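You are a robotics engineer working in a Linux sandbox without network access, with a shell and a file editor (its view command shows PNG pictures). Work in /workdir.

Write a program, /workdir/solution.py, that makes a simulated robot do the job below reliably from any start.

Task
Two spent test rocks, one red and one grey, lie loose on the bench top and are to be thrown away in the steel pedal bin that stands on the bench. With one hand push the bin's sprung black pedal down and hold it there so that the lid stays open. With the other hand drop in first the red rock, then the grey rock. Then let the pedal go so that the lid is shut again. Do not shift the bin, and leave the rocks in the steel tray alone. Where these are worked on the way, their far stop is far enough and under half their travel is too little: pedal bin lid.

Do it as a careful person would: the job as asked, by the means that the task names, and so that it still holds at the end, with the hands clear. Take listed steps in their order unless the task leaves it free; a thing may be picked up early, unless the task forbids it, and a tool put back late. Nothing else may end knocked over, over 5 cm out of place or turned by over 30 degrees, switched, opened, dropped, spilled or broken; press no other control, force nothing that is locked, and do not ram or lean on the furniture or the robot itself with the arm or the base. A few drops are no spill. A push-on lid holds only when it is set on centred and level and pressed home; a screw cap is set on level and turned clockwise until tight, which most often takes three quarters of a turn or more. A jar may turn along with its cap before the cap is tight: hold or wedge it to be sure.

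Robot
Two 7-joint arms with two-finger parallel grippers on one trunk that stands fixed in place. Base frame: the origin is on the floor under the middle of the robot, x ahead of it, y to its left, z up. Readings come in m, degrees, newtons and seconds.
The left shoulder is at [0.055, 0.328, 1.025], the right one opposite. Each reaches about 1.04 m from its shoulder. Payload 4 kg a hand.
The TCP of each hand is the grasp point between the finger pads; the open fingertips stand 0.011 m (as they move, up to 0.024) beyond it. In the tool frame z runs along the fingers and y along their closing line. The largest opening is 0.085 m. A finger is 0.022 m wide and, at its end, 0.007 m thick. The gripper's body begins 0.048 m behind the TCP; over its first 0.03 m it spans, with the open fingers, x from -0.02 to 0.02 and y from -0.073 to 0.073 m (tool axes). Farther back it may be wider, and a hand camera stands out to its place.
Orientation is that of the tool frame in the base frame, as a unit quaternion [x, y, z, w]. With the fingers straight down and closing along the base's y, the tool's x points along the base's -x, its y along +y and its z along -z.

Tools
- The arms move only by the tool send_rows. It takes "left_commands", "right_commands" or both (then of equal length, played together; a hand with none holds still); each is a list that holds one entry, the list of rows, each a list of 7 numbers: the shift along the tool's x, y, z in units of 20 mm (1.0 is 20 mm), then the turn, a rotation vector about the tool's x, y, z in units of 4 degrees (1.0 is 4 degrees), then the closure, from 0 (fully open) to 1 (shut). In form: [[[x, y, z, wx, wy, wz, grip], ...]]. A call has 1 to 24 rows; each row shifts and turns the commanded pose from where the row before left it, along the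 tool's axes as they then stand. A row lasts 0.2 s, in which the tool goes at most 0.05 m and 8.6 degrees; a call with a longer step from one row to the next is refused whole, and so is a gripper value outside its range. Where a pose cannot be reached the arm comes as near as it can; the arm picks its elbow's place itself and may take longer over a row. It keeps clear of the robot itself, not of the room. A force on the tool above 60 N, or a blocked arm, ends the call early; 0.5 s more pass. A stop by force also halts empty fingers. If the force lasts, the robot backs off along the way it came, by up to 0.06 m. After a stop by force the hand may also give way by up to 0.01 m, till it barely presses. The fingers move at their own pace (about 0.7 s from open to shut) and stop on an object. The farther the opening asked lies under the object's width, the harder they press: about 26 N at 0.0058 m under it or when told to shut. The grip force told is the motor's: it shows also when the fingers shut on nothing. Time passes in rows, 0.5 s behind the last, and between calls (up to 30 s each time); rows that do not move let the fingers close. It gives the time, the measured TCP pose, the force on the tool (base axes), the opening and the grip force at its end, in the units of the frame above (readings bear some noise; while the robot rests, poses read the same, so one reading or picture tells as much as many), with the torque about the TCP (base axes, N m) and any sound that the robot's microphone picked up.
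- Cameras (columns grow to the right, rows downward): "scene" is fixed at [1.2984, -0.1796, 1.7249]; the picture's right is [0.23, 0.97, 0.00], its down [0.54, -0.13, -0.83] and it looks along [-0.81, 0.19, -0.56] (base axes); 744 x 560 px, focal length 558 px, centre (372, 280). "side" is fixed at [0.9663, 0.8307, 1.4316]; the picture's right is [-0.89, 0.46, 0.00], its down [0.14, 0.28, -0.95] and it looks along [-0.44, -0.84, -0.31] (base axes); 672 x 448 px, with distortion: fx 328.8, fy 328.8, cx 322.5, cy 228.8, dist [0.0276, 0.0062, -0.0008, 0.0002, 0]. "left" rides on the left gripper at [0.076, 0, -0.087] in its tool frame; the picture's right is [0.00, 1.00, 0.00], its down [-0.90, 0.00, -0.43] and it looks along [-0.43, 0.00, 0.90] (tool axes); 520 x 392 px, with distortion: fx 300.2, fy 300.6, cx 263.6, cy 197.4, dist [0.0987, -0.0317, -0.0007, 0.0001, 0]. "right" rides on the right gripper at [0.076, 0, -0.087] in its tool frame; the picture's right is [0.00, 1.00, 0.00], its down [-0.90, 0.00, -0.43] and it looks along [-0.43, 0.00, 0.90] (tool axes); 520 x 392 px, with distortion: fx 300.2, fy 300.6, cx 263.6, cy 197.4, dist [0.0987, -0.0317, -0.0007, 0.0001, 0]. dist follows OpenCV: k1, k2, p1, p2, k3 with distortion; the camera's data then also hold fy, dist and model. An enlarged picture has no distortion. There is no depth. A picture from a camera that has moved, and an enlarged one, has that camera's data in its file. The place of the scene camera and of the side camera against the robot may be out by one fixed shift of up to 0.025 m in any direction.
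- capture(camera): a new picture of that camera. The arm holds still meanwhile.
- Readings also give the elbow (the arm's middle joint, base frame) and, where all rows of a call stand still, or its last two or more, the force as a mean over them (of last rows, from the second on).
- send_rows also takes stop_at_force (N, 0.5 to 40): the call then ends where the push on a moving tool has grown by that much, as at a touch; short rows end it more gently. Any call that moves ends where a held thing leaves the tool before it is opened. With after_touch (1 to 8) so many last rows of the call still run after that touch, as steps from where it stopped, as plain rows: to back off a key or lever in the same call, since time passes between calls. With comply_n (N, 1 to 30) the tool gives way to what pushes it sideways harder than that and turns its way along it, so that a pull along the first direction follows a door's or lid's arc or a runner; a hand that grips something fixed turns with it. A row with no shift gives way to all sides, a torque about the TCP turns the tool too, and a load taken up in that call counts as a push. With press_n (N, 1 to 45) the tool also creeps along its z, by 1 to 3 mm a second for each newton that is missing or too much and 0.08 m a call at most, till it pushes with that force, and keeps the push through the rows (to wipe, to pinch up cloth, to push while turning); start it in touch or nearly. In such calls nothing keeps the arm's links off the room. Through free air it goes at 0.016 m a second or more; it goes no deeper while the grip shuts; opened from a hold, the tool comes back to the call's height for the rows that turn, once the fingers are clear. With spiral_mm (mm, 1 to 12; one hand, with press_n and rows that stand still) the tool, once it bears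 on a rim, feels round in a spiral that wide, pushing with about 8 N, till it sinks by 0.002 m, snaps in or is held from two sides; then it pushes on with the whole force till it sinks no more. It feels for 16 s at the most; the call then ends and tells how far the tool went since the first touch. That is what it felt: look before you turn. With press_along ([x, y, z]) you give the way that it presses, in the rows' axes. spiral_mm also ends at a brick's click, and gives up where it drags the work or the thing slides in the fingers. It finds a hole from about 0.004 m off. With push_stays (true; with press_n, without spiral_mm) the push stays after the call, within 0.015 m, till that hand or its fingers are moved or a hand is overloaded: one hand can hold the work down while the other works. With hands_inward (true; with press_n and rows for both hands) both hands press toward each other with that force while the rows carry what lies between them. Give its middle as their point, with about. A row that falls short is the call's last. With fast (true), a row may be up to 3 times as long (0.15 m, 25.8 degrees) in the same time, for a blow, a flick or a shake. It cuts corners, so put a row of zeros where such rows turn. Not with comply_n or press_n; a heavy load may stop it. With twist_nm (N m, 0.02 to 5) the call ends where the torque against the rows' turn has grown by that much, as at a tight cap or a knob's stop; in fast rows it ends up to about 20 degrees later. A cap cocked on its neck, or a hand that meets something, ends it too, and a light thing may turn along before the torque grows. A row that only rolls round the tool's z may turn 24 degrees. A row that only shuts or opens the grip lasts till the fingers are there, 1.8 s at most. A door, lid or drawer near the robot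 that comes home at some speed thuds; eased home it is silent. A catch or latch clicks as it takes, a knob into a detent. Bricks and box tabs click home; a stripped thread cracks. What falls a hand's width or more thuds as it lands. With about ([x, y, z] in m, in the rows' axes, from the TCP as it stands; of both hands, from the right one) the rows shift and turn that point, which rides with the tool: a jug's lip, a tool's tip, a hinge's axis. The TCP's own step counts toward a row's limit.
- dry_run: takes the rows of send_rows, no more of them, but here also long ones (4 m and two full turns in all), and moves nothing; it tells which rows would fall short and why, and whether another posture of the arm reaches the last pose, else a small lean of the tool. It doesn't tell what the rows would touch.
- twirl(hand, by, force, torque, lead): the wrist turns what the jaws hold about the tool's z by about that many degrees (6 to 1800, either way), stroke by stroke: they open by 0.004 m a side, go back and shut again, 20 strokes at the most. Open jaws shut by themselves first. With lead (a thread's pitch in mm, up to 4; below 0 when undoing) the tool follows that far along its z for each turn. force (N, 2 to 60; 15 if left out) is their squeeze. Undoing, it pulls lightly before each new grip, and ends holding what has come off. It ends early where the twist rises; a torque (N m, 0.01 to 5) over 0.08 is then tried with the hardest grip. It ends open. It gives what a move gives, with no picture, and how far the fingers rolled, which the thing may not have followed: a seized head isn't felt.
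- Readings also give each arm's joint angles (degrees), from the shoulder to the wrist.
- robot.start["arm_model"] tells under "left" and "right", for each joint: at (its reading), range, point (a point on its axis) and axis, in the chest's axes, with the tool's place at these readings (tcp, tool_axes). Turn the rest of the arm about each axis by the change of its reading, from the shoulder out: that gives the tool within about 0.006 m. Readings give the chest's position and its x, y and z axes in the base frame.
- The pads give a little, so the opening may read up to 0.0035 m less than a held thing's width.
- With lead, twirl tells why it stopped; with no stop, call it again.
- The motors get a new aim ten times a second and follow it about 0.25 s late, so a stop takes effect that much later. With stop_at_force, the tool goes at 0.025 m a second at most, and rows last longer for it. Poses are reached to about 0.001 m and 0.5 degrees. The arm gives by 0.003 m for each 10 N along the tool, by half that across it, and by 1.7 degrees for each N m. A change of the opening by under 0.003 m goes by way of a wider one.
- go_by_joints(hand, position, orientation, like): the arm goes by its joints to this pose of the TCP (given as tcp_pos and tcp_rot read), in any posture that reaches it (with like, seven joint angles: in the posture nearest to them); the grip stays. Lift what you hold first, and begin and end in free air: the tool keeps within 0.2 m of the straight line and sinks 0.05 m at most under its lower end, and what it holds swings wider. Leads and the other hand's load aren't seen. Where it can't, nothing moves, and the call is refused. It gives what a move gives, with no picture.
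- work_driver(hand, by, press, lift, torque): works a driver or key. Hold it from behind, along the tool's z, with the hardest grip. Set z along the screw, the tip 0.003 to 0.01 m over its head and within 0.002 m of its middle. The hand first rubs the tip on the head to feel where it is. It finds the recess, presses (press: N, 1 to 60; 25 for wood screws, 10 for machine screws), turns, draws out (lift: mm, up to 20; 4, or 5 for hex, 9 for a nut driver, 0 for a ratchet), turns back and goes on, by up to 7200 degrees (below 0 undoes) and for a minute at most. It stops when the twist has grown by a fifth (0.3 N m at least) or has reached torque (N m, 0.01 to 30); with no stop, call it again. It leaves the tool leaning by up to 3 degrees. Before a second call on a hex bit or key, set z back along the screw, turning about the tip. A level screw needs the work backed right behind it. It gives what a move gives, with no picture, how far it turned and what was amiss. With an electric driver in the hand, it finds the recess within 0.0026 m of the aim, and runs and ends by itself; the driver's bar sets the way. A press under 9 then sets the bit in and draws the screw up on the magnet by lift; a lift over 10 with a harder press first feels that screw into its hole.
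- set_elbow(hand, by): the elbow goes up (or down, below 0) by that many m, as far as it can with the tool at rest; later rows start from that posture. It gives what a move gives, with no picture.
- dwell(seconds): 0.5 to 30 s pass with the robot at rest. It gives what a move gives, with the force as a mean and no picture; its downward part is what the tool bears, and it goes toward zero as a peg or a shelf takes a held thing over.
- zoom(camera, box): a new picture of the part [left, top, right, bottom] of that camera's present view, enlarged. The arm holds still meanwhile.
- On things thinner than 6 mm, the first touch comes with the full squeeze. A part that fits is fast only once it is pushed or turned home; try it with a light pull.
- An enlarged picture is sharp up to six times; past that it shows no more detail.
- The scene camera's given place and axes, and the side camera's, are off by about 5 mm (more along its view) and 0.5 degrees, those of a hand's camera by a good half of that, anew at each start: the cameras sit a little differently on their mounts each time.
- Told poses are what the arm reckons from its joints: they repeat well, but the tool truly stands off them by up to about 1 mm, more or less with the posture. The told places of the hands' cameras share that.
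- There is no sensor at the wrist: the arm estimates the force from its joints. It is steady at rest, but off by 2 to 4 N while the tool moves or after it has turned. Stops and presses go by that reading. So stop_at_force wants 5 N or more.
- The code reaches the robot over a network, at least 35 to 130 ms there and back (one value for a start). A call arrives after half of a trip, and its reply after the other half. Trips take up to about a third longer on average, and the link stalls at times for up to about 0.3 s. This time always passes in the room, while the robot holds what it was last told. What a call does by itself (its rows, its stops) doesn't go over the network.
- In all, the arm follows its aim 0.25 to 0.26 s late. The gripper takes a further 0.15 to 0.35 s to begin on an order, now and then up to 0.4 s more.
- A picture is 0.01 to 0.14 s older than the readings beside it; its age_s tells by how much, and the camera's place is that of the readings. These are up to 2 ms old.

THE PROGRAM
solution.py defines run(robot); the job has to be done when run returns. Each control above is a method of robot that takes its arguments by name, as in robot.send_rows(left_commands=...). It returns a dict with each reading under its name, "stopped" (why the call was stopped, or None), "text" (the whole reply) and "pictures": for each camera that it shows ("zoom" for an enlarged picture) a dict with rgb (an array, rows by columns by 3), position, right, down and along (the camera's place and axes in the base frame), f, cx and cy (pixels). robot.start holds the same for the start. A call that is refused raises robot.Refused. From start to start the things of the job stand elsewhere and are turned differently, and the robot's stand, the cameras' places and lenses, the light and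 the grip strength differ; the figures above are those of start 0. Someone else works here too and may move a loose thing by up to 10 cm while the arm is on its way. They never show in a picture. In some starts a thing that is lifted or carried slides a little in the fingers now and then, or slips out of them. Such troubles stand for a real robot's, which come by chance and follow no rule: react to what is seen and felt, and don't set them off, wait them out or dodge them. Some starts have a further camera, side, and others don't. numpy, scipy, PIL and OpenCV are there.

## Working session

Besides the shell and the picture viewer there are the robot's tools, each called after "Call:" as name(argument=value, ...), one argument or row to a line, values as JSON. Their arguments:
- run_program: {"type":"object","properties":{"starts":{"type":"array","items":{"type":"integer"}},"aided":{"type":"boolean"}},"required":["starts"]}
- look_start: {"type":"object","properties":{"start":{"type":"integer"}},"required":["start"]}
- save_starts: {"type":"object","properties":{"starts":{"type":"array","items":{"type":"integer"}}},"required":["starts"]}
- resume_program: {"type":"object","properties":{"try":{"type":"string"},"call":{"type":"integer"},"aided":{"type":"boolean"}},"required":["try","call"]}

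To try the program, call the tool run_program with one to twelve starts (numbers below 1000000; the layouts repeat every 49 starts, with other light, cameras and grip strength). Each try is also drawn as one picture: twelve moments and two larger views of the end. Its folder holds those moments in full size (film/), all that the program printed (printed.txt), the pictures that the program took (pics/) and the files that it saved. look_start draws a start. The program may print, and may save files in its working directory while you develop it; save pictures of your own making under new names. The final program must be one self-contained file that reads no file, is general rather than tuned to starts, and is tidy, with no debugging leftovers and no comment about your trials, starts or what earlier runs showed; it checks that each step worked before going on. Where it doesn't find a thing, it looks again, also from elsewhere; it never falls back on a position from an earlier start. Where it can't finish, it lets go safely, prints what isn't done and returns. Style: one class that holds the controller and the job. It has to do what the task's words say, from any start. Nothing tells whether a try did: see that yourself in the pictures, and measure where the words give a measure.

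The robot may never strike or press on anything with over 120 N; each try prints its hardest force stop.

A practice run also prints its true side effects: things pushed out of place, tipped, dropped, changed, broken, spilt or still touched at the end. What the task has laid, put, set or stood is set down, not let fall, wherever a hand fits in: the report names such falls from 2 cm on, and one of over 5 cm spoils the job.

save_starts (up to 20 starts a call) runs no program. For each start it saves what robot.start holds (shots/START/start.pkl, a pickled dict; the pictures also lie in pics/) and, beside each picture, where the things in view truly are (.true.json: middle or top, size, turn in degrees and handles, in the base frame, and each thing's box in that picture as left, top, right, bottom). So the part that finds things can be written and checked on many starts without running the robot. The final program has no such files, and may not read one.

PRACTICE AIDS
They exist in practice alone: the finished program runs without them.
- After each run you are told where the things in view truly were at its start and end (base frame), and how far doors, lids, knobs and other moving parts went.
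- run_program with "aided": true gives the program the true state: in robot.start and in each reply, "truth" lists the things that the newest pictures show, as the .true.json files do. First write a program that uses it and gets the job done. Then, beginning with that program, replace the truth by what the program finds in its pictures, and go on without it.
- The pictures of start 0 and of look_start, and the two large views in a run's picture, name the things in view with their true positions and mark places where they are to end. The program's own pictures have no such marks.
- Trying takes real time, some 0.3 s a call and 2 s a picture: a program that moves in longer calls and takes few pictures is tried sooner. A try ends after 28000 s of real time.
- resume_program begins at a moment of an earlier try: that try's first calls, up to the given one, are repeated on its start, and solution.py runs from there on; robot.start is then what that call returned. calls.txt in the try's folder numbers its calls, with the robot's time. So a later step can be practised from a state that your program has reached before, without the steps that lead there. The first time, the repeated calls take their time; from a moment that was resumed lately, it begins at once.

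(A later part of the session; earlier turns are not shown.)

```bash
cd /workdir && sed -n 420,900p solution.py
```

```text
        turn, shift = np.tile(np.eye(3), (len(postures), 1, 1)), np.zeros((len(postures), 3))
        points, axes = [], []
        for angle, point, axis, cross in zip((postures - chain["at"]).T[..., None, None],
                                             chain["point"], chain["axis"], chain["cross"]):
            points.append(turn @ point + shift)
            axes.append(turn @ axis)
            turn = turn @ (np.eye(3) + np.sin(angle) * cross + (1 - np.cos(angle)) * (cross @ cross))
            shift = points[-1] - turn @ point
        return turn @ chain["tcp"] + shift, turn @ chain["tool"], np.stack(points, 1), np.stack(axes, 1)

    def inverse(self, hand, places, frames, postures, steps):
        """Postures near the given ones that reach the poses, and by how much each misses."""
        low, high = self.chain[hand]["range"].T
        for _ in range(steps):
            place, frame, points, axes = self.forward(hand, postures)
            rest = frames @ frame.transpose(0, 2, 1)
            sine = (rest[:, [2, 0, 1], [1, 2, 0]] - rest[:, [1, 2, 0], [2, 0, 1]]) / 2
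            angle = np.arctan2(np.linalg.norm(sine, axis=1), (np.einsum("nii->n", rest) - 1) / 2)
            error = np.hstack([places - place, 0.3 * angle[:, None] * unit(sine)])
            jacobian = np.concatenate([np.cross(axes, place[:, None] - points), 0.3 * axes], 2)
            normal = jacobian.transpose(0, 2, 1) @ jacobian + 3e-4 * np.eye(6)
            step = (jacobian @ np.linalg.solve(normal, error[..., None]))[..., 0]
            step /= np.maximum(1, np.abs(step).max(1, keepdims=True) / 0.6)
            postures = np.clip(postures + step, low + 0.03, high - 0.03)
        return postures, np.linalg.norm(error, axis=1)

    def arm_balls(self, hand, postures, opening):
        """Centres and radii of the balls that cover the arm: the hand first, the shoulder last."""
        place, frame, points, axes = self.forward(hand, postures)
        tool = hand_balls(opening)
        base, shoulder, elbow, wrist = (points[:, joint] for joint in (0, 1, 3, 5))
        links = [(wrist + side * 0.022 * axes[:, 5], 0.045) for side in (-1, 1)]
        links += [(wrist + share * (elbow - wrist), radius) for share, radius
                  in ((0.16, 0.047), (0.32, 0.046), (0.48, 0.05), (0.64, 0.056), (0.82, 0.062))]
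        links += [(elbow + side * 0.028 * axes[:, 3], 0.064) for side in (-1, 1)]
        links += [(elbow + share * (shoulder - elbow), 0.06) for share in (0.17, 0.33, 0.5, 0.67, 0.83)]
        links += [(shoulder + side * 0.032 * axes[:, 1], 0.056) for side in (-1, 1)]
        links += [(base + height * UP, 0.052) for height in (0.04, -0.02, -0.08)]
        centres = np.concatenate([tool[:, :3] @ frame.transpose(0, 2, 1) + place[:, None],
                                  np.stack([centre for centre, _ in links], 1)], 1)
        return centres, np.r_[tool[:, 3], [radius for _, radius in links]]

    def standing_arm(self, hand, postures=None, opening=None):
        """The arm as fixed balls: where it is now, or in all of the given postures."""
        postures = self.joints(hand)[None] if postures is None else np.atleast_2d(postures)
        opening = self.state[hand + "_gripper_width"] if opening is None else opening
        centres, radii = self.arm_balls(hand, postures, np.clip(opening, 0, WIDE_OPEN))
        return np.c_[centres.reshape(-1, 3), np.tile(radii, len(postures))]

    def world(self, hand, **changes):
        """What this hand has to keep clear of, as things stand now but for the changes."""
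        world = {"arm": self.standing_arm(OTHER[hand]),
                 "lid": LID_OPEN if self.treading else LID_SHUT,
                 "rocks": list(self.rocks.values()), "opening": self.opening[hand],
                 "loaded": self.carrier == hand, "touching": None}
        return {**world, **changes}

    def gap(self, hand, postures, world):
        """The least room between the arm and anything else, for many postures."""
        centres, radii = self.arm_balls(hand, postures, world["opening"])
        upper, upper_radii = centres[:, -UPPER_ARM_BALLS:], radii[-UPPER_ARM_BALLS:]
        centres, radii = centres[:, :-SHOULDER_BALLS], radii[:-SHOULDER_BALLS]
        own = np.linalg.norm(centres[:, :-LINK_BALLS:3, None] - upper[:, None], axis=-1) - upper_radii
        gaps = [(own.min(2) - radii[:-LINK_BALLS:3]).min(1) - 0.025,
                ball_gap(centres, radii, np.vstack([POST, world["arm"]])) - 0.02]
        height = centres[..., 2] - radii - BENCH_Z
        gaps.append(2 * height[:, PAD_BALLS:].min(1) - 0.012 if world["touching"] else height.min(1))
        if world["loaded"]:
            centres = np.concatenate([centres, centres[:, :PAD_BALLS].mean(1, keepdims=True)], 1)
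            radii = np.r_[radii, ROCK_RADIUS + 0.003]
        apart = bin_distance(centres, self.bin, world["lid"], world["touching"] != "pedal") - radii
        gaps += [apart.min(1) + 0.3 * np.minimum(apart + 0.005, 0).sum(1),
                 (self.clutter_distance(centres) - radii).min(1)]
        if world["rocks"]:
            rocks = np.array([(*rock["place"], ROCK_RADIUS) for rock in world["rocks"]])
            gaps.append(ball_gap(centres, radii, rocks))
        return np.min(gaps, 0)

    def clutter_distance(self, points):
        """Distance from the things on the bench; until they are mapped, they may be anywhere."""
        if self.clutter is None:
            return points[..., 2] - BENCH_Z - CLUTTER_HEIGHT
        cells = np.moveaxis((points - MAP_ORIGIN) / CELL, -1, 0)
        above = np.maximum(cells[2] - MAP_SHAPE[2] + 1, 0) * CELL
        return ndimage.map_coordinates(self.clutter, cells, order=1, mode="nearest") + above

    # ---------------------------------------------------------------- choosing poses

    def search(self, hand, world, bounds, describe, effort=1):
        """Evolve a straight stroke of the tool that the arm can make with room to spare.

        describe maps rows of parameters within the bounds to the stroke's points, the tool's
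        frame and a cost. The stroke's first point is the one to be reached through free air.
        """
        low, high = np.array(bounds, float).T
        limits = self.chain[hand]["range"]
        near = self.joints(hand)
        count, kept, brood = 900 * effort, 24 * effort, 8
        genes = self.random.uniform(low, high, (count, len(low)))
        seeds = near + self.random.normal(size=(count, 7)) * self.random.uniform(0, 1.8, (count, 1))
        seeds = np.clip(seeds, *limits.T)
        best = None
        for spread in np.geomspace(0.2, 0.012, 11):
            points, frames, cost = describe(genes)
            posture, miss = self.inverse(hand, points[0], frames, seeds, 22 if best is None else 9)
            stroke = [posture]
            for point in points[1:]:
                posture, missed = self.inverse(hand, point, frames, posture, 5)
                stroke.append(posture)
                miss = np.maximum(miss, missed)
            stroke = np.stack(stroke, 1)
            gap = np.full(len(genes), -0.2)
            close = np.flatnonzero(miss < 0.06)
            if len(close):
                gaps = self.gap(hand, stroke[close].reshape(-1, 7), world).reshape(len(close), -1)
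                gap[close] = np.minimum(gaps.min(1), 0.75 * gaps[:, 0] + 1.6 * LEAST_GAP)
            slack = np.minimum(stroke - limits[:, 0], limits[:, 1] - stroke).min(1)
            cost = (cost + 0.04 * np.exp(-np.maximum(gap, 0) / 0.018) + 2 * np.maximum(-gap, 0)
                    + 4 * miss + 0.05 * (miss > 0.001)
                    + 0.25 * (np.maximum(0.25 - slack, 0) ** 2).sum(1)
                    + 0.03 * np.maximum(0.5 - stroke[:, :, 3].min(1), 0)
                    + 0.01 * np.maximum(np.abs(stroke[:, -1] - stroke[:, 0]).max(1) - 0.4, 0)
                    + 0.0015 * np.linalg.norm(stroke[:, 0] - near, axis=1))
            tried = (cost, genes, stroke, np.where(miss > 0.001, -1.0, gap))
            best = tried if best is None else [np.concatenate(pair) for pair in zip(best, tried)]
            order = np.argsort(best[0])[:kept]
            best = [column[order] for column in best]
            size = spread * self.random.uniform(0.2, 1.5, (kept * brood, 1))
            genes = np.repeat(best[1], brood, 0)
            genes = np.clip(genes + size * (high - low) * self.random.normal(size=genes.shape) / 2, low, high)
            seeds = np.repeat(best[2][:, 0], brood, 0)
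            seeds = np.clip(seeds + 3 * size * self.random.normal(size=seeds.shape), *limits.T)
        points, _, _ = describe(best[1][:1])
        return {"cost": best[0][0], "genes": best[1][0], "postures": best[2][0], "gap": best[3][0],
                "points": [point[0] for point in points], "world": world, "bin": self.bin}

    def plan_tread(self, hand, opening, effort=1, **changes):
        """A stroke that brings the lowest fingertip over the pedal and takes it down."""
        tips = np.array([(x, side * (opening / 2 + 0.007), fingertip_reach(opening))
                         for x in (-0.011, 0.011) for side in (-1, 1)])

        def describe(genes):
            out, across, azimuth, tilt, roll = genes.T
            frames = aim_down(azimuth + self.bin[2] + np.pi, tilt, roll)
            corners = tips @ frames.transpose(0, 2, 1)
            lowest = corners[..., 2].min(1)
            weights = np.exp((lowest[:, None] - corners[..., 2]) / 0.002)
            contact = (corners * weights[..., None]).sum(1) / weights.sum(1, keepdims=True)
            contact[:, 2] = lowest
            spot = from_bin_frame(np.c_[out, across, np.full(len(out), PEDAL_Z)], self.bin)
            touch = spot - contact
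            over = touch + 0.025 * UP
            cost = (0.005 * ((out - PEDAL_MIDDLE) / 0.011) ** 2 + 0.005 * (across / 0.034) ** 2
                    + 0.012 * np.maximum(tilt - 0.7, 0)
                    + (opening > 0) * (0.01 + 0.2 * np.maximum(0.3 - np.abs(frames[:, 2, 1]), 0)))
            return [over + 0.02 * UP - 0.07 * frames[..., 2], over, touch - PEDAL_TRAVEL * UP], frames, cost

        world = self.world(hand, lid=LID_SWING, opening=opening, touching="pedal", **changes)
        bounds = [(0.148, 0.168), (-0.037, 0.037), (-2.5, 2.5), (0.1, 1.4), (-4.0, 4.0)]
        return self.search(hand, world, bounds, describe, effort)

    def plan_pick(self, hand, rock, effort=1, **changes):
        """A stroke that takes the open fingers down round the rock, across a narrow part of it."""
        def describe(genes):
            closing, lean, roll = genes.T
            frames = aim_down(closing - np.pi / 2, lean, 0 * lean) @ Rotation.from_rotvec(
                roll[:, None] * [1.0, 0.0, 0.0]).as_matrix()
            along = frames[..., 2]
            overhang = 0.011 * np.abs(frames[:, 2, 0]) + 0.027 * np.abs(frames[:, 2, 1])
            beyond = np.minimum((ROCK_Z - BENCH_Z - 0.001 - overhang) / -along[:, 2], 0.012)
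            deeper = 0.015 * np.maximum(np.abs(lean) - 0.4, 0)  # leaning pads cover less of the rock
            grasp = (grip_point(rock, closing) + (beyond[:, None] - fingertip_reach(0.04)) * along
                     + deeper[:, None] * unit(along * [1, 1, 0]))
            cost = (1.5 * (width_across(rock, closing) - rock["widths"].min())
                    + 0.02 * lean ** 2 + 0.008 * np.maximum(lean, 0) + 0.5 * roll ** 2)
            return [grasp - 0.11 * along, grasp - 0.05 * along, grasp], frames, cost

        world = self.world(hand, opening=ROCK_OPENING, loaded=False, touching="rock", **changes)
        world["rocks"] = [other for other in world["rocks"] if other is not rock]
        return self.search(hand, world, [(-4.0, 4.0), (-0.95, 0.95), (-0.12, 0.12)], describe, effort)

    def plan_drop(self, hand, effort=1, **changes):
        """A stroke that takes the held rock into the open bin's mouth."""
        def describe(genes):
            x, y, depth, azimuth, tilt, roll, steep, swerve = genes.T
            frames = aim_down(azimuth, tilt, roll)
            inside = np.c_[self.bin[0] + x, self.bin[1] + y, RIM_Z - depth] - 0.012 * frames[..., 2]
            back = unit(steep[:, None] * UP + swerve[:, None] * heading(azimuth + np.pi / 2) - frames[..., 2])
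            cost = (0.15 * (0.05 - depth) + 0.004 * tilt + 0.2 * np.maximum(np.abs(frames[:, 2, 1]) - 0.4, 0)
                    + np.interp(np.hypot(x, y), (0.045, 0.078, 0.12), (0.0, 0.008, 0.12)))
            length = np.clip((depth + 0.06) / np.maximum(back[:, 2], 0.01), 0.06, 0.12)[:, None]
            return [inside + share * length * back for share in (1, 0.75, 0.5, 0.25, 0)], frames, cost

        world = self.world(hand, lid=LID_OPEN, opening=DROP_OPENING, loaded=True, **changes)
        bounds = [(-0.08, 0.08), (-0.08, 0.08), (-0.07, 0.05), (-3.2, 3.2), (0.0, 1.9), (-4.0, 4.0),
                  (0.0, 1.0), (-0.7, 0.7)]
        return self.search(hand, world, bounds, describe, effort)

    def plan_aside(self, hand, **changes):
        """A roomy pose near the present one; a held rock stays low over the bench."""
        here = self.pose(hand)[0]

        def describe(genes):
            places, (azimuth, tilt, roll) = here + genes[:, :3], genes[:, 3:].T
            cost = 0.015 * np.linalg.norm(genes[:, :3], axis=1) + 0.004 * tilt
            if self.carrier == hand:
                cost += 0.3 * np.maximum(0.12 - self.edge_distance(places), 0) + 0.03 * places[:, 2]
            return [places], aim_down(azimuth, tilt, roll), cost

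        bounds = [(-0.3, 0.3), (-0.4, 0.4), (-0.2, 0.3), (-3.2, 3.2), (0.0, 1.0), (-4.0, 4.0)]
        return self.search(hand, self.world(hand, **changes), bounds, describe)

    def plan_look(self, hand, target, direction, distance):
        """A pose from which the hand's camera sees the target, along direction if it can."""
        place, frame = (self.robot.start[hand + key] for key in ("_tcp_pos", "_tcp_rot"))
        frame, camera = Rotation.from_quat(frame).as_matrix(), self.robot.start["pictures"][hand]
        mount = (np.array(camera["position"]) - place) @ frame
        tool_in_camera = np.array([camera[axis] for axis in ("right", "down", "along")]) @ frame

        def describe(genes):
            azimuth, tilt, roll, reach, pitch, yaw = genes.T
            sight = aim_down(azimuth, tilt, roll)
            swing = Rotation.from_rotvec(np.c_[pitch, yaw, 0 * yaw]).as_matrix()
            frames = sight @ swing @ tool_in_camera
            eyes = target - reach[:, None] * sight[..., 2]
            cost = (0.12 * (1 - sight[..., 2] @ unit(direction)) + 0.6 * (reach - distance) ** 2
                    + 0.05 * (pitch ** 2 + yaw ** 2)
                    + sum(0.03 * behind_bin(eyes, target, self.bin, radius) for radius in (0.125, 0.14)))
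            return [eyes - frames @ mount], frames, cost

        bounds = [(-3.2, 3.2), (0, 1.1), (-4, 4), (0.7 * distance, 1.4 * distance), (-0.3, 0.1), (-0.2, 0.2)]
        return self.search(hand, self.world(hand), bounds, describe)

    # ---------------------------------------------------------------- finding ways

    @staticmethod
    def between(start, end):
        """Postures on the straight way between two, so close that no ball jumps 15 mm."""
        length = np.abs(end - start) @ [1.0, 1.0, 0.6, 0.6, 0.35, 0.35, 0.1]
        return np.linspace(start, end, int(length / 0.015) + 2)

    def route(self, hand, start, goal, world):
        """Postures that lead from start to goal with as much room as can be had, or None.

        Where it can, a held rock stays over the bench and goes no higher than it has to.
        """
        ends = np.array([start, goal])
        end_gaps = self.gap(hand, ends, world) - 0.003
        end_places = self.forward(hand, ends)[0]
        margin, ceiling = min(0.06, *(self.edge_distance(end_places) - 0.005)), end_places[:, 2].max() + 0.05
        for wish, over_bench, tries in ((0.05, True, 150), (0.03, True, 300), (0.015, True, 400),
                                        (0.015, False, 600), (0.004, False, 900)):
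            def free(postures):
                away = np.linalg.norm(postures[:, None] - ends, axis=2)
                good = self.gap(hand, postures, world) >= np.minimum(wish, (end_gaps + wish * away).min(1))
                if over_bench and world["loaded"]:
                    places = self.forward(hand, postures)[0]
                    good &= (self.edge_distance(places) >= margin) & (places[:, 2] < ceiling)
                return good

            path = self.connect(hand, start, goal, free, tries)
            if path is not None:
                return self.shorten(path, free)
        return None

    def connect(self, hand, start, goal, free, tries):
        """Grow a tree of free postures from each end until the two meet."""
        if free(self.between(start, goal)).all():
            return [start, goal]
        low, high = self.chain[hand]["range"].T

        def grow(tree, aim):
            nodes, parents = tree
            parent = np.linalg.norm(np.array(nodes) - aim, axis=1).argmin()
            way = self.between(nodes[parent], aim)
            for first in range(1, len(way), 40):
                good = free(way[first:first + 40])
                count = len(good) if good.all() else good.argmin()
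                if count:
                    nodes.append(way[first + count - 1])
                    parents.append(parent)
                    parent = len(nodes) - 1
                if not good.all():
                    return parent, False
            return parent, True

        def branch(tree, node):
            return [] if node is None else branch(tree, tree[1][node]) + [tree[0][node]]

        trees = [([start], [None]), ([goal], [None])]
        for turn in range(tries):
            side = turn % 2
            nodes = trees[side][0]
            if turn % 4 < 2:
                around = nodes[self.random.integers(len(nodes))]
            else:
                around = start + self.random.uniform() * (goal - start)
            aim = around + self.random.normal(size=7) * self.random.uniform(0.05, 0.5 + turn / tries)
            tips = [0, 0]
            tips[side], _ = grow(trees[side], np.clip(aim, low + 0.1, high - 0.1))
            tips[1 - side], met = grow(trees[1 - side], nodes[tips[side]])
            if met:
                return branch(trees[0], tips[0]) + branch(trees[1], tips[1])[-2::-1]
        return None

    def shorten(self, path, free):
        """Cut the corners of a path, and leave out the postures that it can do without."""
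        for _ in range(60 if len(path) > 2 else 0):
            first, last = np.sort(self.random.choice(len(path) - 1, 2, replace=False))
            cut = [path[i] + self.random.uniform() * (path[i + 1] - path[i]) for i in (first, last)]
            if free(self.between(*cut)).all():
                path = path[:first + 1] + cut + path[last + 1:]
        kept, here = [path[0]], 0
        while here < len(path) - 1:
            here = next(there for there in range(len(path) - 1, here, -1)
                        if there == here + 1 or free(self.between(path[here], path[there])).all())
            kept.append(path[here])
        return kept

    def edge_distance(self, points):
        """How far inside the bench top's outline the points lie."""
        if self.inland is None:
            return np.zeros(points.shape[:-1])
        cells = np.moveaxis((points - MAP_ORIGIN)[..., :2] / CELL, -1, 0)
        return ndimage.map_coordinates(self.inland, cells, order=1, mode="nearest")

    # ---------------------------------------------------------------- moving

    def command(self, control, **arguments):
        """Call one of the robot's controls, keep its readings and notice a rock that has gone."""
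        reply = getattr(self.robot, control)(**arguments)
        self.state = {**self.state, **reply}
        if self.carrier and reply["stopped"]:
            self.state = {**self.state, **self.robot.dwell(seconds=1.0)}
        if self.carrier and self.state[self.carrier + "_gripper_width"] < 0.02:
            self.opening[self.carrier], self.carrier = 0.0, None
        elif self.carrier:
            self.heard_fall = False
        if not self.carrier and "thud" in reply["text"] + self.state["text"]:
            self.heard_fall = True
        return reply

    def closure(self, hand):
        """The gripper's command that keeps its opening, or its hold on a rock."""
        return 1.0 if self.carrier == hand else float(np.clip(1 - self.opening[hand] / WIDE_OPEN, 0, 1))

    def shift(self, hand, step, speed, **options):
        """Move the tool in a straight line by step. True if nothing stopped it."""
        count = max(1, int(np.ceil(np.linalg.norm(step) / (0.2 * speed))))
        row = (step @ self.pose(hand)[1] / count / 0.02).tolist() + [0.0, 0.0, 0.0]
        while count > 0:
            rows = [row + [self.closure(hand)]] * min(count, 24)
            if self.command("send_rows", **{hand + "_commands": [rows]}, **options)["stopped"]:
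                return False
            count -= 24
        return True

    def slide(self, hand, place, speed, **options):
        """Move the tool in a straight line to place. True if it got there."""
        return (self.shift(hand, place - self.pose(hand)[0], speed, **options)
                and np.linalg.norm(place - self.pose(hand)[0]) < 0.006)

    def set_opening(self, hand, opening):
        """Open or shut the fingers, and wait for them."""
        self.opening[hand] = opening
        self.command("send_rows", **{hand + "_commands": [[[0.0] * 6 + [self.closure(hand)]] * 4]})
        return self.state[hand + "_gripper_width"]

    def legs(self, hand, start, end, world):
        """Split a straight way in joint space into legs that the robot follows as they are."""
        roomy = self.gap(hand, self.between(start, end), world).min() > 0.04
        for count in range(int(np.abs(end - start).max() / (1.0 if roomy else 0.45)) + 1, 20):
            postures = np.linspace(start, end, 2 * count + 1)
            places = self.forward(hand, postures)[0]
            bow = places[1::2] - (places[:-1:2] + places[2::2]) / 2
            if np.linalg.norm(bow, axis=1).max() < 0.06 and bow[:, 2].min() > -0.02:
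                break
        return postures[2::2]

    def travel(self, hand, goal):
        """Take the arm through free air to the posture goal. False if it didn't get there."""
        carrier = self.carrier
        for _ in range(5):
            world = self.world(hand)
            path = self.route(hand, self.joints(hand), goal, world)
            if path is None:
                continue
            postures = [posture for start, end in zip(path, path[1:])
                        for posture in self.legs(hand, start, end, world)]
            if all(self.go_to(hand, posture) and self.carrier == carrier for posture in postures):
                return True
            if self.carrier != carrier:
                return False
        return False

    def go_to(self, hand, posture):
        """One leg by the joints. The arm has its own liking for the elbow, which is made up for."""
        places, frames, points, _ = self.forward(hand, posture[None])
        like = posture
        for _ in range(2):
            try:
                reply = self.command("go_by_joints", hand=hand, position=places[0].tolist(),
                                     orientation=Rotation.from_matrix(frames[0]).as_quat().tolist(),
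                                     like=np.degrees(like).tolist())
            except self.robot.Refused:
                return False
            miss = self.joints(hand) - posture
            stray = np.linalg.norm(self.forward(hand, self.joints(hand)[None])[2][0, 3] - points[0, 3])
            if reply["stopped"] or stray > 0.07 or np.abs(miss).max() > 0.6:
                return False
            if stray < 0.012:
                break
            like = like - miss
        return True

    # ---------------------------------------------------------------- looking

    def look(self, camera):
        """A new view from this camera."""
        picture = self.robot.capture(camera=camera)["pictures"][camera]
        balls = np.vstack([POST] + [self.standing_arm(hand) for hand in HANDS])
        balls[:, 3] += 0.001 if camera in HANDS else 0.015
        view = {**make_view(picture, balls), "camera": camera}
        if camera in self.tint:
            label_pixels(view, self.tint[camera])
        return view

    def look_at(self, hands, target, direction, distance):
        """Take the best placed of these hands' cameras to where it sees the target, and look."""
        plans = {hand: self.plan_look(hand, target, direction, distance) for hand in hands}
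        hand = min(hands, key=lambda hand: plans[hand]["cost"])
        if plans[hand]["gap"] > 0.02 and self.travel(hand, plans[hand]["postures"][0]):
            return [self.look(hand)]
        return []

    def lift_cameras(self, rise, turn):
        """Lift both hands straight up and turn them by a rotation vector in the base frame."""
        count, commands = 10, {}
        for hand in HANDS:
            frame, step = self.pose(hand)[1], np.array(turn) / count
            rows = []
            for _ in range(count):
                rows.append([*(rise / count * UP @ frame / 0.02).tolist(),
                             *(np.degrees(step @ frame) / 4).tolist(), self.closure(hand)])
                frame = Rotation.from_rotvec(step).as_matrix() @ frame
            commands[hand + "_commands"] = [rows]
        self.command("send_rows", **commands)

    def go_to_lookout(self, *hands):
        """Take the hands back to where they first looked from. False if one didn't get there."""
        return all([np.abs(self.joints(hand) - self.lookout[hand]).max() < 0.1
                    or self.travel(hand, self.lookout[hand]) for hand in hands])

    def spot_bin(self, views):
        """Where the bin's black foot and rim show best in the views, and by what lead."""
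        step = 0.006
        centres = np.stack(np.meshgrid(np.arange(0.2, 1.05, step), np.arange(-0.9, 0.9, step),
                                       indexing="ij"), -1)
        bands = (((0.125, 0.787), (0.142, BENCH_Z), (0.122, 0.818)),
                 ((0.125, 1.113), (0.122, 1.096), (0.112, 1.134)))
        score = sum(ndimage.maximum_filter(black_band_score(view, centres, band),
                                           3 if view["camera"] in HANDS else 11)
                    for view in views for band in bands)
        score = ndimage.gaussian_filter(score, 1)
        centre = centres.reshape(-1, 2)[score.argmax()]
        return centre, score.max() - score[np.linalg.norm(centres - centre, axis=-1) > 0.09].max()

    def turn_bin(self, centre):
        """The pose near the centre at which the bin's pedal shows best."""
        offsets = np.linspace(-0.012, 0.012, 5)
        poses = np.stack(np.meshgrid(centre[0] + offsets, centre[1] + offsets,
                                     np.radians(np.arange(-180, 180, 4))), -1).reshape(-1, 3)
        return poses[sum(bin_score(view, poses, 0.009) for view in self.views).argmax()]

    def fit_bin(self, pose):
        """Refine the bin's pose on the edges in the hand cameras' views; near views count most."""
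        pedal = from_bin_frame(np.array([PEDAL_MIDDLE, 0.0, PEDAL_Z]), pose)
        for margin in (0.009, 0.006, 0.004, 0.003):
            poses = pose + margin * self.random.normal(size=(300, 3)) * [0.8, 0.8, 6.0]
            score = sum(bin_score(view, poses, margin) / np.sum((view["position"] - pedal) ** 2)
                        for view in self.views)
```

```bash
cd /workdir && sed -n 900,1374p solution.py
```

```text
                        for view in self.views)
            pose = poses[np.argsort(score)[-12:]].mean(0)
        return pose

    def in_sight(self, view, points):
        """Pixels of the points, and whether the line of sight passes clear of the bin and its pedal."""
        pixels, seen = project(view, points)
        eye = view["position"]
        seen &= ~behind_bin(eye, landing(eye, points, BENCH_Z), self.bin, 0.132, 1.16)
        return pixels, seen & (pedal_distance(landing(eye, points, PEDAL_Z - 0.005), self.bin) > 0.01)

    def outline_bench(self):
        """Find the bench top's outline, and the floor beyond it."""
        for hand in HANDS:
            views = [view for view in self.views if view["camera"] == hand]
            self.tint[hand] = bench_tint(views, self.bin)
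            for view in views:
                label_pixels(view, self.tint[hand])
        grid = level_grid(MAP_ORIGIN[:2], MAP_ORIGIN[:2] + CELL * np.array(MAP_SHAPE[:2]), CELL, BENCH_Z)
        bench, grey, count = np.zeros((3,) + MAP_SHAPE[:2])
        for view in self.views:
            pixels, seen = self.in_sight(view, grid)
            bench += seen * sample(view["bench"], pixels)
            grey += seen * sample(view["grey"], pixels)
            count += seen
        top = ndimage.binary_opening(bench > 0.6 * count + 0.2, np.ones((3, 3)))
        labels, _ = ndimage.label(top)
        sizes = np.bincount(labels[top])
        cells = grid[top & (sizes[labels] > 0.2 * sizes.max()), :2].astype(np.float32)
        corners = cv2.approxPolyDP(cv2.convexHull(cells), 1.2 * CELL, True)[:, 0]
        sides = np.roll(corners, -1, 0) - corners
        inward = unit(sides[:, ::-1] * [-1, 1])
        front = (np.linalg.norm(sides, axis=1) * ((corners * inward).sum(1) > 0)).argmax()
        depth, along = (grid[..., :2] - corners[front]) @ inward[front], grid[..., :2] @ unit(sides[front])
        ends = corners @ unit(sides[front])
        self.inland = np.min([depth, along - ends.min(), ends.max() - along], 0) + CELL / 2
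        self.floor = (depth < CELL) | (self.inland < 2 * CELL) & ndimage.binary_closing(
            top | (grey > 0.5 * count), np.ones((5, 5)))

    def measure_rock(self, view, name, near):
        """The rock's middle and its shape, if the view shows a blob there that can be it."""
        step = 0.0012
        grid = level_grid(near[:2] - 0.07, near[:2] + 0.07, step, ROCK_Z)
        likeness = rock_likeness(view, *self.in_sight(view, grid), step)[name]
        mask = cv2.GaussianBlur(likeness, (0, 0), 1.5) > 0.45
        labels, count = ndimage.label(ndimage.binary_opening(ndimage.binary_fill_holes(mask), iterations=3))
        overlap = np.bincount(labels[np.linalg.norm(grid - near, axis=-1) < 0.015], minlength=count + 1)[1:]
        if not overlap.any():
            return None
        points = grid[labels == overlap.argmax() + 1]
        filled = len(points) * step ** 2 / cv2.contourArea(cv2.convexHull(points[:, :2].astype(np.float32)))
        sight = near - view["position"]
        away, stretch = unit(sight * [1, 1, 0]), np.hypot(1, 0.55 * np.hypot(*sight[:2]) / sight[2])
        as_from_above = points - (1 - 1 / stretch) * np.outer(points @ away, away)
        widths = np.ptp(as_from_above @ heading(WIDTH_TURNS).T, axis=0)
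        if not (0.018 < widths.min() < 0.054 and 0.034 < widths.max() < 0.07 and filled > 0.88):
            return None
        return {"place": points.mean(0), "widths": widths,
                "chords": longest_chords(as_from_above - as_from_above.mean(0))}

    def find_rock(self, name, views):
        """The rock of this colour as the views show it, or None."""
        step, score, count = 0.004, 0, 0
        grid = level_grid((0.1, -0.95), (1.05, 0.95), step, ROCK_Z)
        core, ring = (0, 0.015 / step), (0.032 / step, 0.046 / step)
        for view in views:
            pixels, valid = self.in_sight(view, grid)
            likeness = rock_likeness(view, pixels, valid, step)[name]
            whole = ring_mean(valid, *core) > 0.85
            valid &= self.edge_distance(landing(view["position"], grid, BENCH_Z)) > 0
            bare = valid * sample(view["bench"], pixels) * (1 - likeness)
            alone = ring_mean(bare, *ring) / (ring_mean(valid, *ring) + 0.03)
            score, count = score + whole * ring_mean(likeness, *core) * alone ** 2, count + whole
        reach = np.min([np.linalg.norm(grid - self.chain[hand]["point"][1], axis=-1) for hand in HANDS], 0)
        score *= (reach < 0.94) * (self.edge_distance(grid) > -CELL) / (count + 0.7)
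        if self.clutter is not None:
            score *= self.clutter_distance(grid) > 0.01
        for _ in range(4):
            best = np.unravel_index(score.argmax(), score.shape)
            if score[best] < 0.25:
                break
            ranked = sorted(views, key=lambda view: unit(grid[best] - view["position"])[2])
            rocks = [rock for view in ranked if (rock := self.measure_rock(view, name, grid[best]))]
            if len(rocks) >= 0.4 * count[best]:
                return {**rocks[0], "place": np.median([rock["place"] for rock in rocks], 0)}
            score[np.linalg.norm(grid - grid[best], axis=-1) < 0.04] = 0
        return None

    def map_clutter(self):
        """Carve the space over the bench with every line of sight that ends on bare bench."""
        levels = BENCH_Z + np.arange(0, CLUTTER_HEIGHT, CELL)
        base = level_grid(MAP_ORIGIN[:2], MAP_ORIGIN[:2] + CELL * np.array(MAP_SHAPE[:2]), CELL, 0.0)
        voxels = base[:, :, None] + levels[:, None] * UP
        free, full = np.zeros((2,) + voxels.shape[:-1])
        for view in self.views:
            eye = view["position"]
            ends = landing(eye, voxels, BENCH_Z)
            pixels, seen = self.in_sight(view, ends)
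            seen &= self.edge_distance(ends) > 2 * CELL
            for rock in self.rocks.values():
                seen &= unit(voxels - eye) @ unit(rock["place"] - eye) < np.cos(
                    (ROCK_RADIUS + 0.008) / np.linalg.norm(rock["place"] - eye))
            bare = sample(cv2.erode(view["bench"], np.ones((5, 5))), pixels) > 0.5
            free, full = free + seen * bare, full + seen * ~bare
        clear = (free[..., 0] >= np.maximum(0.5 * full[..., 0], 1)) | self.floor
        clear |= np.linalg.norm(base[..., :2] - self.bin[:2], axis=-1) < 0.15
        clear |= pedal_distance(base, self.bin) < 0.025
        for rock in self.rocks.values():
            clear |= np.linalg.norm((base - rock["place"])[..., :2], axis=-1) < ROCK_RADIUS + 0.012
        footprint = ndimage.binary_opening(~clear, np.ones((4, 4)))
        overhang = ndimage.binary_dilation(footprint, iterations=4)
        taken = (free < 0.26 * full + 0.1) & ((full >= 3) & overhang[..., None] | footprint[..., None])
        height = np.max(taken * np.arange(1, len(levels) + 1), -1)
        solid = np.arange(MAP_SHAPE[2]) < height[..., None]
        self.clutter = CELL * (ndimage.distance_transform_edt(~solid) - 0.3)

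    def lid_is_open(self, *cameras):
        """Whether a camera sees the black inside of the bin; None if none is placed to tell."""
        spots = np.vstack([radius * heading(np.linspace(-1.9, 1.9, 20)) for radius in (0.03, 0.06, 0.09)])
        spots = from_bin_frame(spots + RIM_Z * UP, self.bin)
        verdict = None
        for view in map(self.look, cameras):
            pixels, seen = project(view, spots)
            sight_lines = np.linspace(view["position"], spots, 120)
            seen &= bin_distance(sight_lines, self.bin, LID_OPEN, False).min(0) > 0.005
            if seen.sum() > 15:
                verdict = bool(np.percentile(sample(view["light"], pixels)[seen], 20) < BLACK)
            if verdict:
                break
        return verdict

    def find_bin(self):
        """Find the bin from afar, then look round it until its pedal has been seen from close by."""
        views = [self.look(camera) for camera in self.robot.start["pictures"]]
        for swivel in (0.5, -1.0, 0.5, None):
            centre, lead = self.spot_bin(views)
            if lead > 1.0:
                break
            if swivel is None:
                raise RuntimeError("the bin was not found")
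            self.lift_cameras(0.01, swivel * UP)
            views += [self.look(hand) for hand in HANDS]
        self.views = [view for view in views if view["camera"] in HANDS]
        self.bin = np.r_[centre, np.pi]
        foot, away = np.r_[centre, BENCH_Z], unit(np.r_[centre, 0.0])
        axes = np.array([away, np.cross(UP, away)])
        for hand in HANDS:
            self.go_to_lookout(OTHER[hand])
            for offset, slant in SIGHTS[hand]:
                self.views += self.look_at([hand], foot + offset @ axes, slant @ axes - UP, 0.53)
        ring = np.c_[np.tile(centre, (24, 1)), np.radians(np.arange(0, 360, 15))]
        for attempt in range(6):
            self.bin = self.fit_bin(self.turn_bin(centre))
            match = max(pedal_score(view, self.bin[None], 0.006)[0][0] for view in self.views)
            if attempt and match > 0.7:
                return
            cover = sum(pedal_score(view, ring, 0.006)[1] for view in self.views)
            outward = heading(self.bin[2] if attempt % 2 == 0 and match > 0.4 else ring[cover.argmin(), 2])
            self.views += self.look_at(HANDS, foot + PEDAL_END * outward, -0.5 * outward - UP, 0.42)
        raise RuntimeError("the pedal was not found")

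    def search_for(self, name, hands):
        """Look for a rock where it was last, then over all of the bench within reach."""
        around = self.last_place.get(name, np.r_[self.bin[:2], ROCK_Z]) * [1, 1, 0] + ROCK_Z * UP
        spots = level_grid((0.2, -0.9), (1.0, 0.9), 0.04, ROCK_Z).reshape(-1, 3)
        spots = spots[(self.edge_distance(spots) > 0) & (self.clutter_distance(spots + 0.2 * UP) > 0)
                      & (np.linalg.norm((spots - self.bin)[:, :2], axis=1) > BIN_RADIUS + 0.02)]
        effort, views = np.linalg.norm(spots - around, axis=1), []
        for _ in range(10):
            spot = spots[effort.argmin()]
            effort += 0.25 * (np.linalg.norm(spots - spot, axis=1) < 0.08)
            for view in self.look_at(hands, spot, 0.35 * unit(np.r_[self.bin[:2], ROCK_Z] - spot) - UP, 0.45):
                effort += 0.4 * self.in_sight(view, spots)[1]
                views.append(view)
                rock = self.find_rock(name, views[-1:])
                if rock:
                    self.rocks[name] = rock
                    return views
        return []

    def survey(self):
        """Find the bin and both rocks, and map what else stands on the bench."""
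        self.find_bin()
        self.clutter = None
        self.outline_bench()
        self.rocks = {name: rock for name in self.to_do if (rock := self.find_rock(name, self.views))}
        for name in self.to_do:
            if name not in self.rocks:
                self.views += self.search_for(name, HANDS)
            if name not in self.rocks:
                raise RuntimeError(f"the {name} rock was not found")
        self.map_clutter()

    # ---------------------------------------------------------------- the pedal

    def best_of(self, planner, *arguments, **changes):
        """The planner's best stroke, searched for harder while it is cramped but within reach."""
        plans = []
        for effort in (1, 2, 3):
            plans.append(planner(*arguments, effort=effort, **changes))
            if plans[-1]["gap"] >= GOOD_GAP or plans[-1]["cost"] > 0.5:
                break
        return min(plans, key=lambda plan: plan["cost"])

    def tread_options(self, hand, opening):
        """Strokes for this hand on the pedal, each rated with the work that it leaves to the other.

        The first takes no heed of the other arm; the second keeps out of its best postures.
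        """
        other, later = OTHER[hand], [self.rocks[name] for name in self.to_do[1:]]

        def work(arm, rocks):
            return [self.best_of(self.plan_drop, other, arm=arm)] + [
                self.best_of(self.plan_pick, other, rock, arm=arm, lid=LID_OPEN, rocks=[]) for rock in rocks]

        unhindered = work(self.standing_arm(hand)[-SHOULDER_BALLS:], later)
        postures = np.vstack([plan["postures"][[0, -1]] for plan in unhindered])
        for arm in (self.standing_arm(other)[-SHOULDER_BALLS:],
                    self.standing_arm(other, postures, ROCK_OPENING)):
            tread = self.best_of(self.plan_tread, hand, opening, arm=arm, rocks=later)
            if tread["gap"] < LEAST_GAP:
                return
            drop, *picks = plans = work(self.standing_arm(hand, tread["postures"][-1], opening), later)
            if drop["gap"] >= LEAST_GAP:
                yield {"hand": hand, "plan": tread, "gap": min(plan["gap"] for plan in [tread] + plans),
                       "cost": tread["cost"] + drop["cost"] + sum(min(pick["cost"], 0.2) for pick in picks)}

    def can_pick(self, hand):
        """Whether this hand gets at each rock on the bench, with the other arm out of its way."""
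        shoulder = self.standing_arm(OTHER[hand])[-SHOULDER_BALLS:]
        return all(self.best_of(self.plan_pick, hand, rock, arm=shoulder)["gap"] >= LEAST_GAP
                   for rock in self.rocks.values())

    def choose_tread(self, hands):
        """Choose the hand and the stroke for the pedal that leave most room for the whole job."""
        hands, options = [hand for hand in hands if self.can_pick(OTHER[hand])], []
        for opening in TREAD_OPENINGS:
            for option in (option for hand in hands for option in self.tread_options(hand, opening)):
                options.append(option)
                if option["gap"] >= GOOD_GAP:
                    break
            if any(option["plan"]["gap"] >= FAIR_GAP for option in options):
                break
        if not options:
            raise RuntimeError("the pedal, the rocks and the bin's mouth can't all be reached")
        best = min(options, key=lambda option: (option["gap"] < FAIR_GAP, option["cost"]))
        self.treader, self.picker = best["hand"], OTHER[best["hand"]]
        return best["plan"]

    def step_aside(self, hand, **changes):
        """Move the hand out of the way, if it is near to what the changes bring."""
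        if self.gap(hand, self.joints(hand)[None], self.world(hand, **changes))[0] > 0.04:
            return True
        plan = self.plan_aside(hand, **changes)
        return plan["gap"] > GOOD_GAP and self.travel(hand, plan["postures"][0])

    def keep_pedal_down(self):
        """Press on in small steps until the pedal bears on its stop, at the height it should."""
        hand = self.treader
        for _ in range(14):
            height, force = self.pose(hand)[0][2] - self.treading[-1][2], self.state[hand + "_ft_force"][2]
            if height < -0.009:
                break
            if force > PEDAL_FORCE and height < 0.005:
                return
            if force > 2.5 * PEDAL_FORCE or not self.shift(hand, -max(0.002, height / 2) * UP, 0.01):
                break
        raise RuntimeError("the pedal could not be held down")

    def check_pedal(self, view):
        """Correct the bin's pose by a close view of its pedal, unless something stands before that."""
        pedal = from_bin_frame(np.array([PEDAL_MIDDLE, 0.0, PEDAL_Z]), self.bin)
        if self.clutter_distance(np.linspace(view["position"], pedal, 30)).min() < 0.008:
            return
        self.views.append(view)
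        self.bin = self.fit_bin(self.bin)
        match, share = pedal_score(view, self.bin[None], 0.006)
        if share[0] > 0.4 and match[0] < 0.2 * share[0]:
            raise RuntimeError("the pedal is no longer where it was seen")

    def tread(self, plan):
        """Push the pedal down with the fingertips and hold it there."""
        hand = self.treader
        self.set_opening(hand, plan["world"]["opening"])
        way = np.vstack([np.linspace(self.joints(hand), plan["postures"][0], 4), plan["postures"][-1]])
        if not (self.step_aside(self.picker, arm=self.standing_arm(hand, way), lid=LID_SWING)
                and self.travel(hand, plan["postures"][0])):
            raise RuntimeError("the hand did not get to the pedal")
        self.check_pedal(self.look(hand))
        aim = plan["points"][-1]
        offset = from_bin_frame(into_bin_frame(aim, plan["bin"]), self.bin) - aim
        start, over, bottom = (point + offset for point in plan["points"])
        if not self.slide(hand, over, 0.025, stop_at_force=TOUCH_FORCE):
            self.slide(hand, start, 0.05)
            raise RuntimeError("the way to the pedal is blocked")
        self.treading = start, over, bottom
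        self.shift(hand, bottom - over, 0.015, stop_at_force=2.2 * PEDAL_FORCE)
        self.keep_pedal_down()

    def let_pedal_go(self):
        """Ease the pedal up so that the lid comes home softly, and draw the hand back."""
        hand, (start, over, bottom) = self.treader, self.treading
        for _ in range(3):
            if self.step_aside(self.picker, lid=LID_SWING):
                break
        on_pedal = self.pose(hand)[0][2] > bottom[2] - 0.008
        for _ in range(10):
            rest = bottom[2] + PEDAL_TRAVEL + 0.002 - self.pose(hand)[0][2]
            if on_pedal and rest > 0:
                rise, speed = (rest - 0.009, 0.01) if rest > 0.012 else (0.0045, 0.001)
                on_pedal = self.shift(hand, rise * UP, speed)
        self.treading = None
        if on_pedal:
            self.slide(hand, over, 0.05)
        else:  # a fingertip beside the pedal may be caught under its edge
            self.shift(hand, -0.03 * self.pose(hand)[1][:, 2], 0.025, stop_at_force=TOUCH_FORCE)
        self.slide(hand, start, 0.08)

    # ---------------------------------------------------------------- the rocks

    def fetch(self, name):
        """Pick a rock up off the bench. False if it can't be found or got at as things stand."""
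        hand = self.picker
        for attempt in range(6):
            if self.treading:
                self.keep_pedal_down()
            self.set_opening(hand, ROCK_OPENING)
            if name not in self.rocks and not self.search_for(name, [hand]):
                return False
            plan = self.best_of(self.plan_pick, hand, self.rocks[name])
            needed = FAIR_GAP if self.treading else LEAST_GAP
            if plan["gap"] < needed or not self.travel(hand, plan["postures"][0]):
                return False
            if self.pinch(name, plan, attempt):
                return True
        return False

    def pinch(self, name, plan, attempt):
        """Go down on the rock, looking on the way whether it still lies there, grip it and lift it."""
        hand, planned, closing = self.picker, self.rocks.pop(name), plan["genes"][0]
        self.last_place[name] = planned["place"]
        for point in plan["points"][1:]:
            rock = self.find_rock(name, [self.look(hand)]) or (planned if attempt % 3 == 2 else None)
            if rock is None or np.linalg.norm(rock["place"] - planned["place"]) > 0.016:
                break
            aim = point + grip_point(rock, closing) - grip_point(planned, closing)
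            if not self.slide(hand, aim, 0.025, stop_at_force=TOUCH_FORCE):
                break
        else:
            seen = width_across(rock, closing)
            firm = max(seen - 0.01 - 0.003 * attempt, 0.021)  # a narrower hold has only caught a corner
            if self.set_opening(hand, firm - 0.006) > firm:
                self.carrier, self.pickup = hand, plan
                self.set_opening(hand, 0.0)
            else:
                self.set_opening(hand, ROCK_OPENING)
        self.slide(hand, plan["points"][0], 0.06)
        if rock and not self.carrier:
            self.rocks[name] = rock
        return self.carrier == hand

    def put_back(self):
        """Set the held rock down where it was picked up."""
        hand, plan = self.carrier, self.pickup
        if self.travel(hand, plan["postures"][0]):
            self.slide(hand, plan["points"][-1], 0.025, stop_at_force=TOUCH_FORCE)
            self.carrier = None
            self.set_opening(hand, ROCK_OPENING)
            self.slide(hand, plan["points"][0], 0.06)

    def drop(self, name):
        """Carry the held rock into the bin's mouth and let it go. False if it fell elsewhere."""
        hand = self.picker
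        plan = self.best_of(self.plan_drop, hand)
        if plan["gap"] < LEAST_GAP:
            raise RuntimeError("the bin's mouth is out of reach")
        entered = self.travel(hand, plan["postures"][0])
        if entered:
            self.keep_pedal_down()
            if self.lid_is_open(hand, "scene") is False:
                raise RuntimeError("the lid did not open")
            self.slide(hand, plan["points"][-1], 0.025, stop_at_force=TOUCH_FORCE)
        place, frame = self.pose(hand)
        self.last_place[name] = place = place + 0.012 * frame[:, 2]
        off_centre = np.linalg.norm(place[:2] - self.bin[:2])
        if entered and self.carrier and off_centre < 0.088:
            self.carrier = None
            self.set_opening(hand, DROP_OPENING)
            if not self.heard_fall:
                self.set_opening(hand, WIDE_OPEN)
        if entered:
            self.slide(hand, plan["points"][0], 0.05)
        if self.carrier or off_centre > BIN_RADIUS + 0.05:
            return False
        if self.heard_fall and off_centre < 0.088:
            return True
        self.keep_pedal_down()
        if self.search_for(name, [hand]):
            return False
        print(f"The {name} rock left the hand at the bin's mouth and is nowhere on the bench.")
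        return True

    def barred(self, name, plan):
        """Whether this stroke on the pedal and the picking of this rock get in each other's way."""
        world = {**plan["world"], "rocks": [self.rocks[name]]}
        if self.gap(self.treader, plan["postures"], world).min() < min(plan["gap"], GOOD_GAP) - 0.001:
            return True
        arm = self.standing_arm(self.treader, plan["postures"][-1], world["opening"])
        return self.plan_pick(self.picker, self.rocks[name], arm=arm, lid=LID_OPEN)["cost"] > 0.025

    def dispose(self, name, plan):
        """Get one rock into the bin. It is picked up first only where the treading arm would bar it."""
        early = plan is not None and self.barred(name, plan)
        for _ in range(12):
            if not self.treading and (self.carrier or not early):
                self.tread(plan or self.choose_tread([self.treader]))
                plan = None
            elif self.carrier:
                if self.drop(name):
                    return
            elif not self.fetch(name):
                if not self.treading:
                    raise RuntimeError(f"the {name} rock could not be picked up")
                self.let_pedal_go()
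                self.go_to_lookout(self.treader)
                early = True
        raise RuntimeError(f"the {name} rock did not go in after several attempts")

    # ---------------------------------------------------------------- the job

    def stand_down(self):
        """Let the pedal go, set down a rock that is still held, and take both hands clear."""
        if self.treading:
            self.let_pedal_go()
        if self.carrier:
            self.go_to_lookout(self.treader)
            self.put_back()
        if self.bin is not None and not self.go_to_lookout(self.picker, self.treader):
            self.go_to_lookout(self.picker, self.treader)

    def report(self):
        """Say what isn't done. The lid is looked at from the front if no camera can tell as it is."""
        if self.to_do:
            print("Not done: not in the bin:", ", ".join(f"the {name} rock" for name in self.to_do))
            return
        lid_open = self.lid_is_open("scene", *HANDS)
        if lid_open is None:
            self.look_at(HANDS, np.r_[self.bin[:2], RIM_Z], -0.4 * heading(self.bin[2]) - UP, 0.4)
            lid_open = self.lid_is_open(*HANDS)
            self.go_to_lookout(*HANDS)
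        print({False: "Done: both rocks are in the bin and its lid is shut.",
               True: "Not done: both rocks are in the bin, but its lid has not shut.",
               None: "Both rocks are in the bin and the pedal is let go; the lid is out of sight."}[lid_open])

    def do_job(self):
        """Survey the bench and throw the rocks away; after a setback, begin afresh with what is left."""
        self.lift_cameras(0.17, (0.0, -0.3, 0.0))
        self.lookout = {hand: self.joints(hand) for hand in HANDS}
        for _ in range(4):
            try:
                self.survey()
                plan = self.choose_tread(HANDS)
                while self.to_do:
                    self.dispose(self.to_do[0], plan)
                    self.to_do, plan = self.to_do[1:], None
            except Exception as reason:  # whatever went wrong, the hands have to let go safely
                print(f"Setback: {reason}.")
            self.stand_down()
            if self.carrier or not self.to_do:
                break
        self.report()


def run(robot):
    RockDisposal(robot).do_job()
```

```bash
cd /workdir && ls -t runs | head -8
```

```text
030_start3958
029_start3958
028_start3957
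028_start3958
028_start2977
028_start4937
028_start3932
028_start3946
```

```bash
cd /workdir && cp solution.py dev/final_candidate.py && cat runs/030_start3958/printed.txt | head -30; sed -n 70,100p runs/028_start3958/calls.txt; cat > solution.py <<'EOF'
import numpy as np
from scipy.spatial.transform import Rotation
def run(robot):
    s=robot.start
    def bin_():
        return [(t['centre'],t.get('yaw'),t.get('tilt')) for t in robot.capture(camera='scene')['truth'] if t['name']=='pedal bin']
    def watch(tag,n=6):
        F=[]
        for _ in range(n):
            r=robot.dwell(seconds=.5);F.append(r['right_ft_force'][2])
        print(tag,'%.0f'%r['t'],F,r['left_ft_force'],bin_())
    def go(h,d,n,**k):
        nonlocal s
        F=Rotation.from_quat(s[h+'_tcp_rot']).as_matrix()
        row=(np.array(d)@F/n/0.02).tolist()+[0,0,0,1.0]
        s=robot.send_rows(**{h+'_commands':[[row]*n]},**k)
    F=Rotation.from_quat(s['left_tcp_rot']).as_matrix()
    p0=np.array(s['left_tcp_pos'])
    c=np.array([.719,-.288,1.12]);u=-F[:,2]*[1,1,0];u/=np.linalg.norm(u)
    low=.0245*F[:,2]-.011*np.sign(F[2,0])*F[:,0]
    go('left',c+.115*u+[0,0,.02]-low-s['left_tcp_pos'],12);watch('above',3)
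    go('left',[0,0,-.05],20,stop_at_force=8);print(s['left_tcp_pos'],s['stopped']);watch('touch')
    go('left',[0,0,-.004],3);watch('press')
    go('left',[0,0,.03],20);watch('off')
    go('left',.12*u,12);watch('away')
    go('right',[0,0,.04],24);watch('released');watch('released');watch('released',20)
EOF
```

```text
above 186 [13.9, 12.7, 13.8] [-0.5, 1.4, 0.1] [([0.719, -0.287, 0.949], 166.0, 1)]
[0.6224, -0.2063, 1.141] stopped in row 14 (left hand): the force on the tool changed by as much as was asked; the commanded pose now lies on the row's line, as far along as the tool got
touch 196 [2.0, 1.9, 1.9, 1.8, 2.0, 2.1] [0.2, -1.4, 0.5] [([0.718, -0.288, 0.948], 166.0, 0)]
press 205 [2.0, 2.2, 2.1, 2.2, 2.2, 2.2] [0.9, -1.8, 3.9] [([0.718, -0.288, 0.948], 166.0, 0)]
off 216 [2.4, 2.5, 2.6, 2.7, 2.8, 2.7] [0.1, -1.0, -0.2] [([0.718, -0.288, 0.948], 166.0, 0)]
released 229 [-1.2, -1.2, -0.9, -0.8, -0.9, -0.8] [0.1, -0.6, -2.1] [([0.719, -0.288, 0.948], 166.0, 0)]
released 236 [-0.6, -0.6, -0.8, -0.8, -0.4, -0.5] [0.4, -0.7, -2.1] [([0.719, -0.287, 0.948], 166.0, 0)]
70 156.3 s capture
71 159.1 s send_rows
72 161.3 s send_rows
73 162.8 s send_rows
74 165.4 s send_rows
75 169.0 s go_by_joints
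76 170.7 s go_by_joints
77 172.7 s go_by_joints
78 172.8 s capture
79 175.9 s send_rows
80 177.8 s send_rows
81 179.7 s send_rows
82 182.1 s go_by_joints
83 184.1 s go_by_joints
84 187.1 s send_rows
85 188.5 s send_rows
86 193.8 s send_rows
87 199.0 s send_rows
88 204.2 s send_rows
89 205.4 s send_rows
90 207.1 s send_rows
91 209.8 s go_by_joints
92 211.8 s go_by_joints
93 213.7 s go_by_joints
94 215.7 s go_by_joints
95 217.7 s go_by_joints
96 219.6 s go_by_joints
97 221.7 s go_by_joints
98 223.4 s go_by_joints
99 225.2 s go_by_joints
100 227.1 s go_by_joints
```

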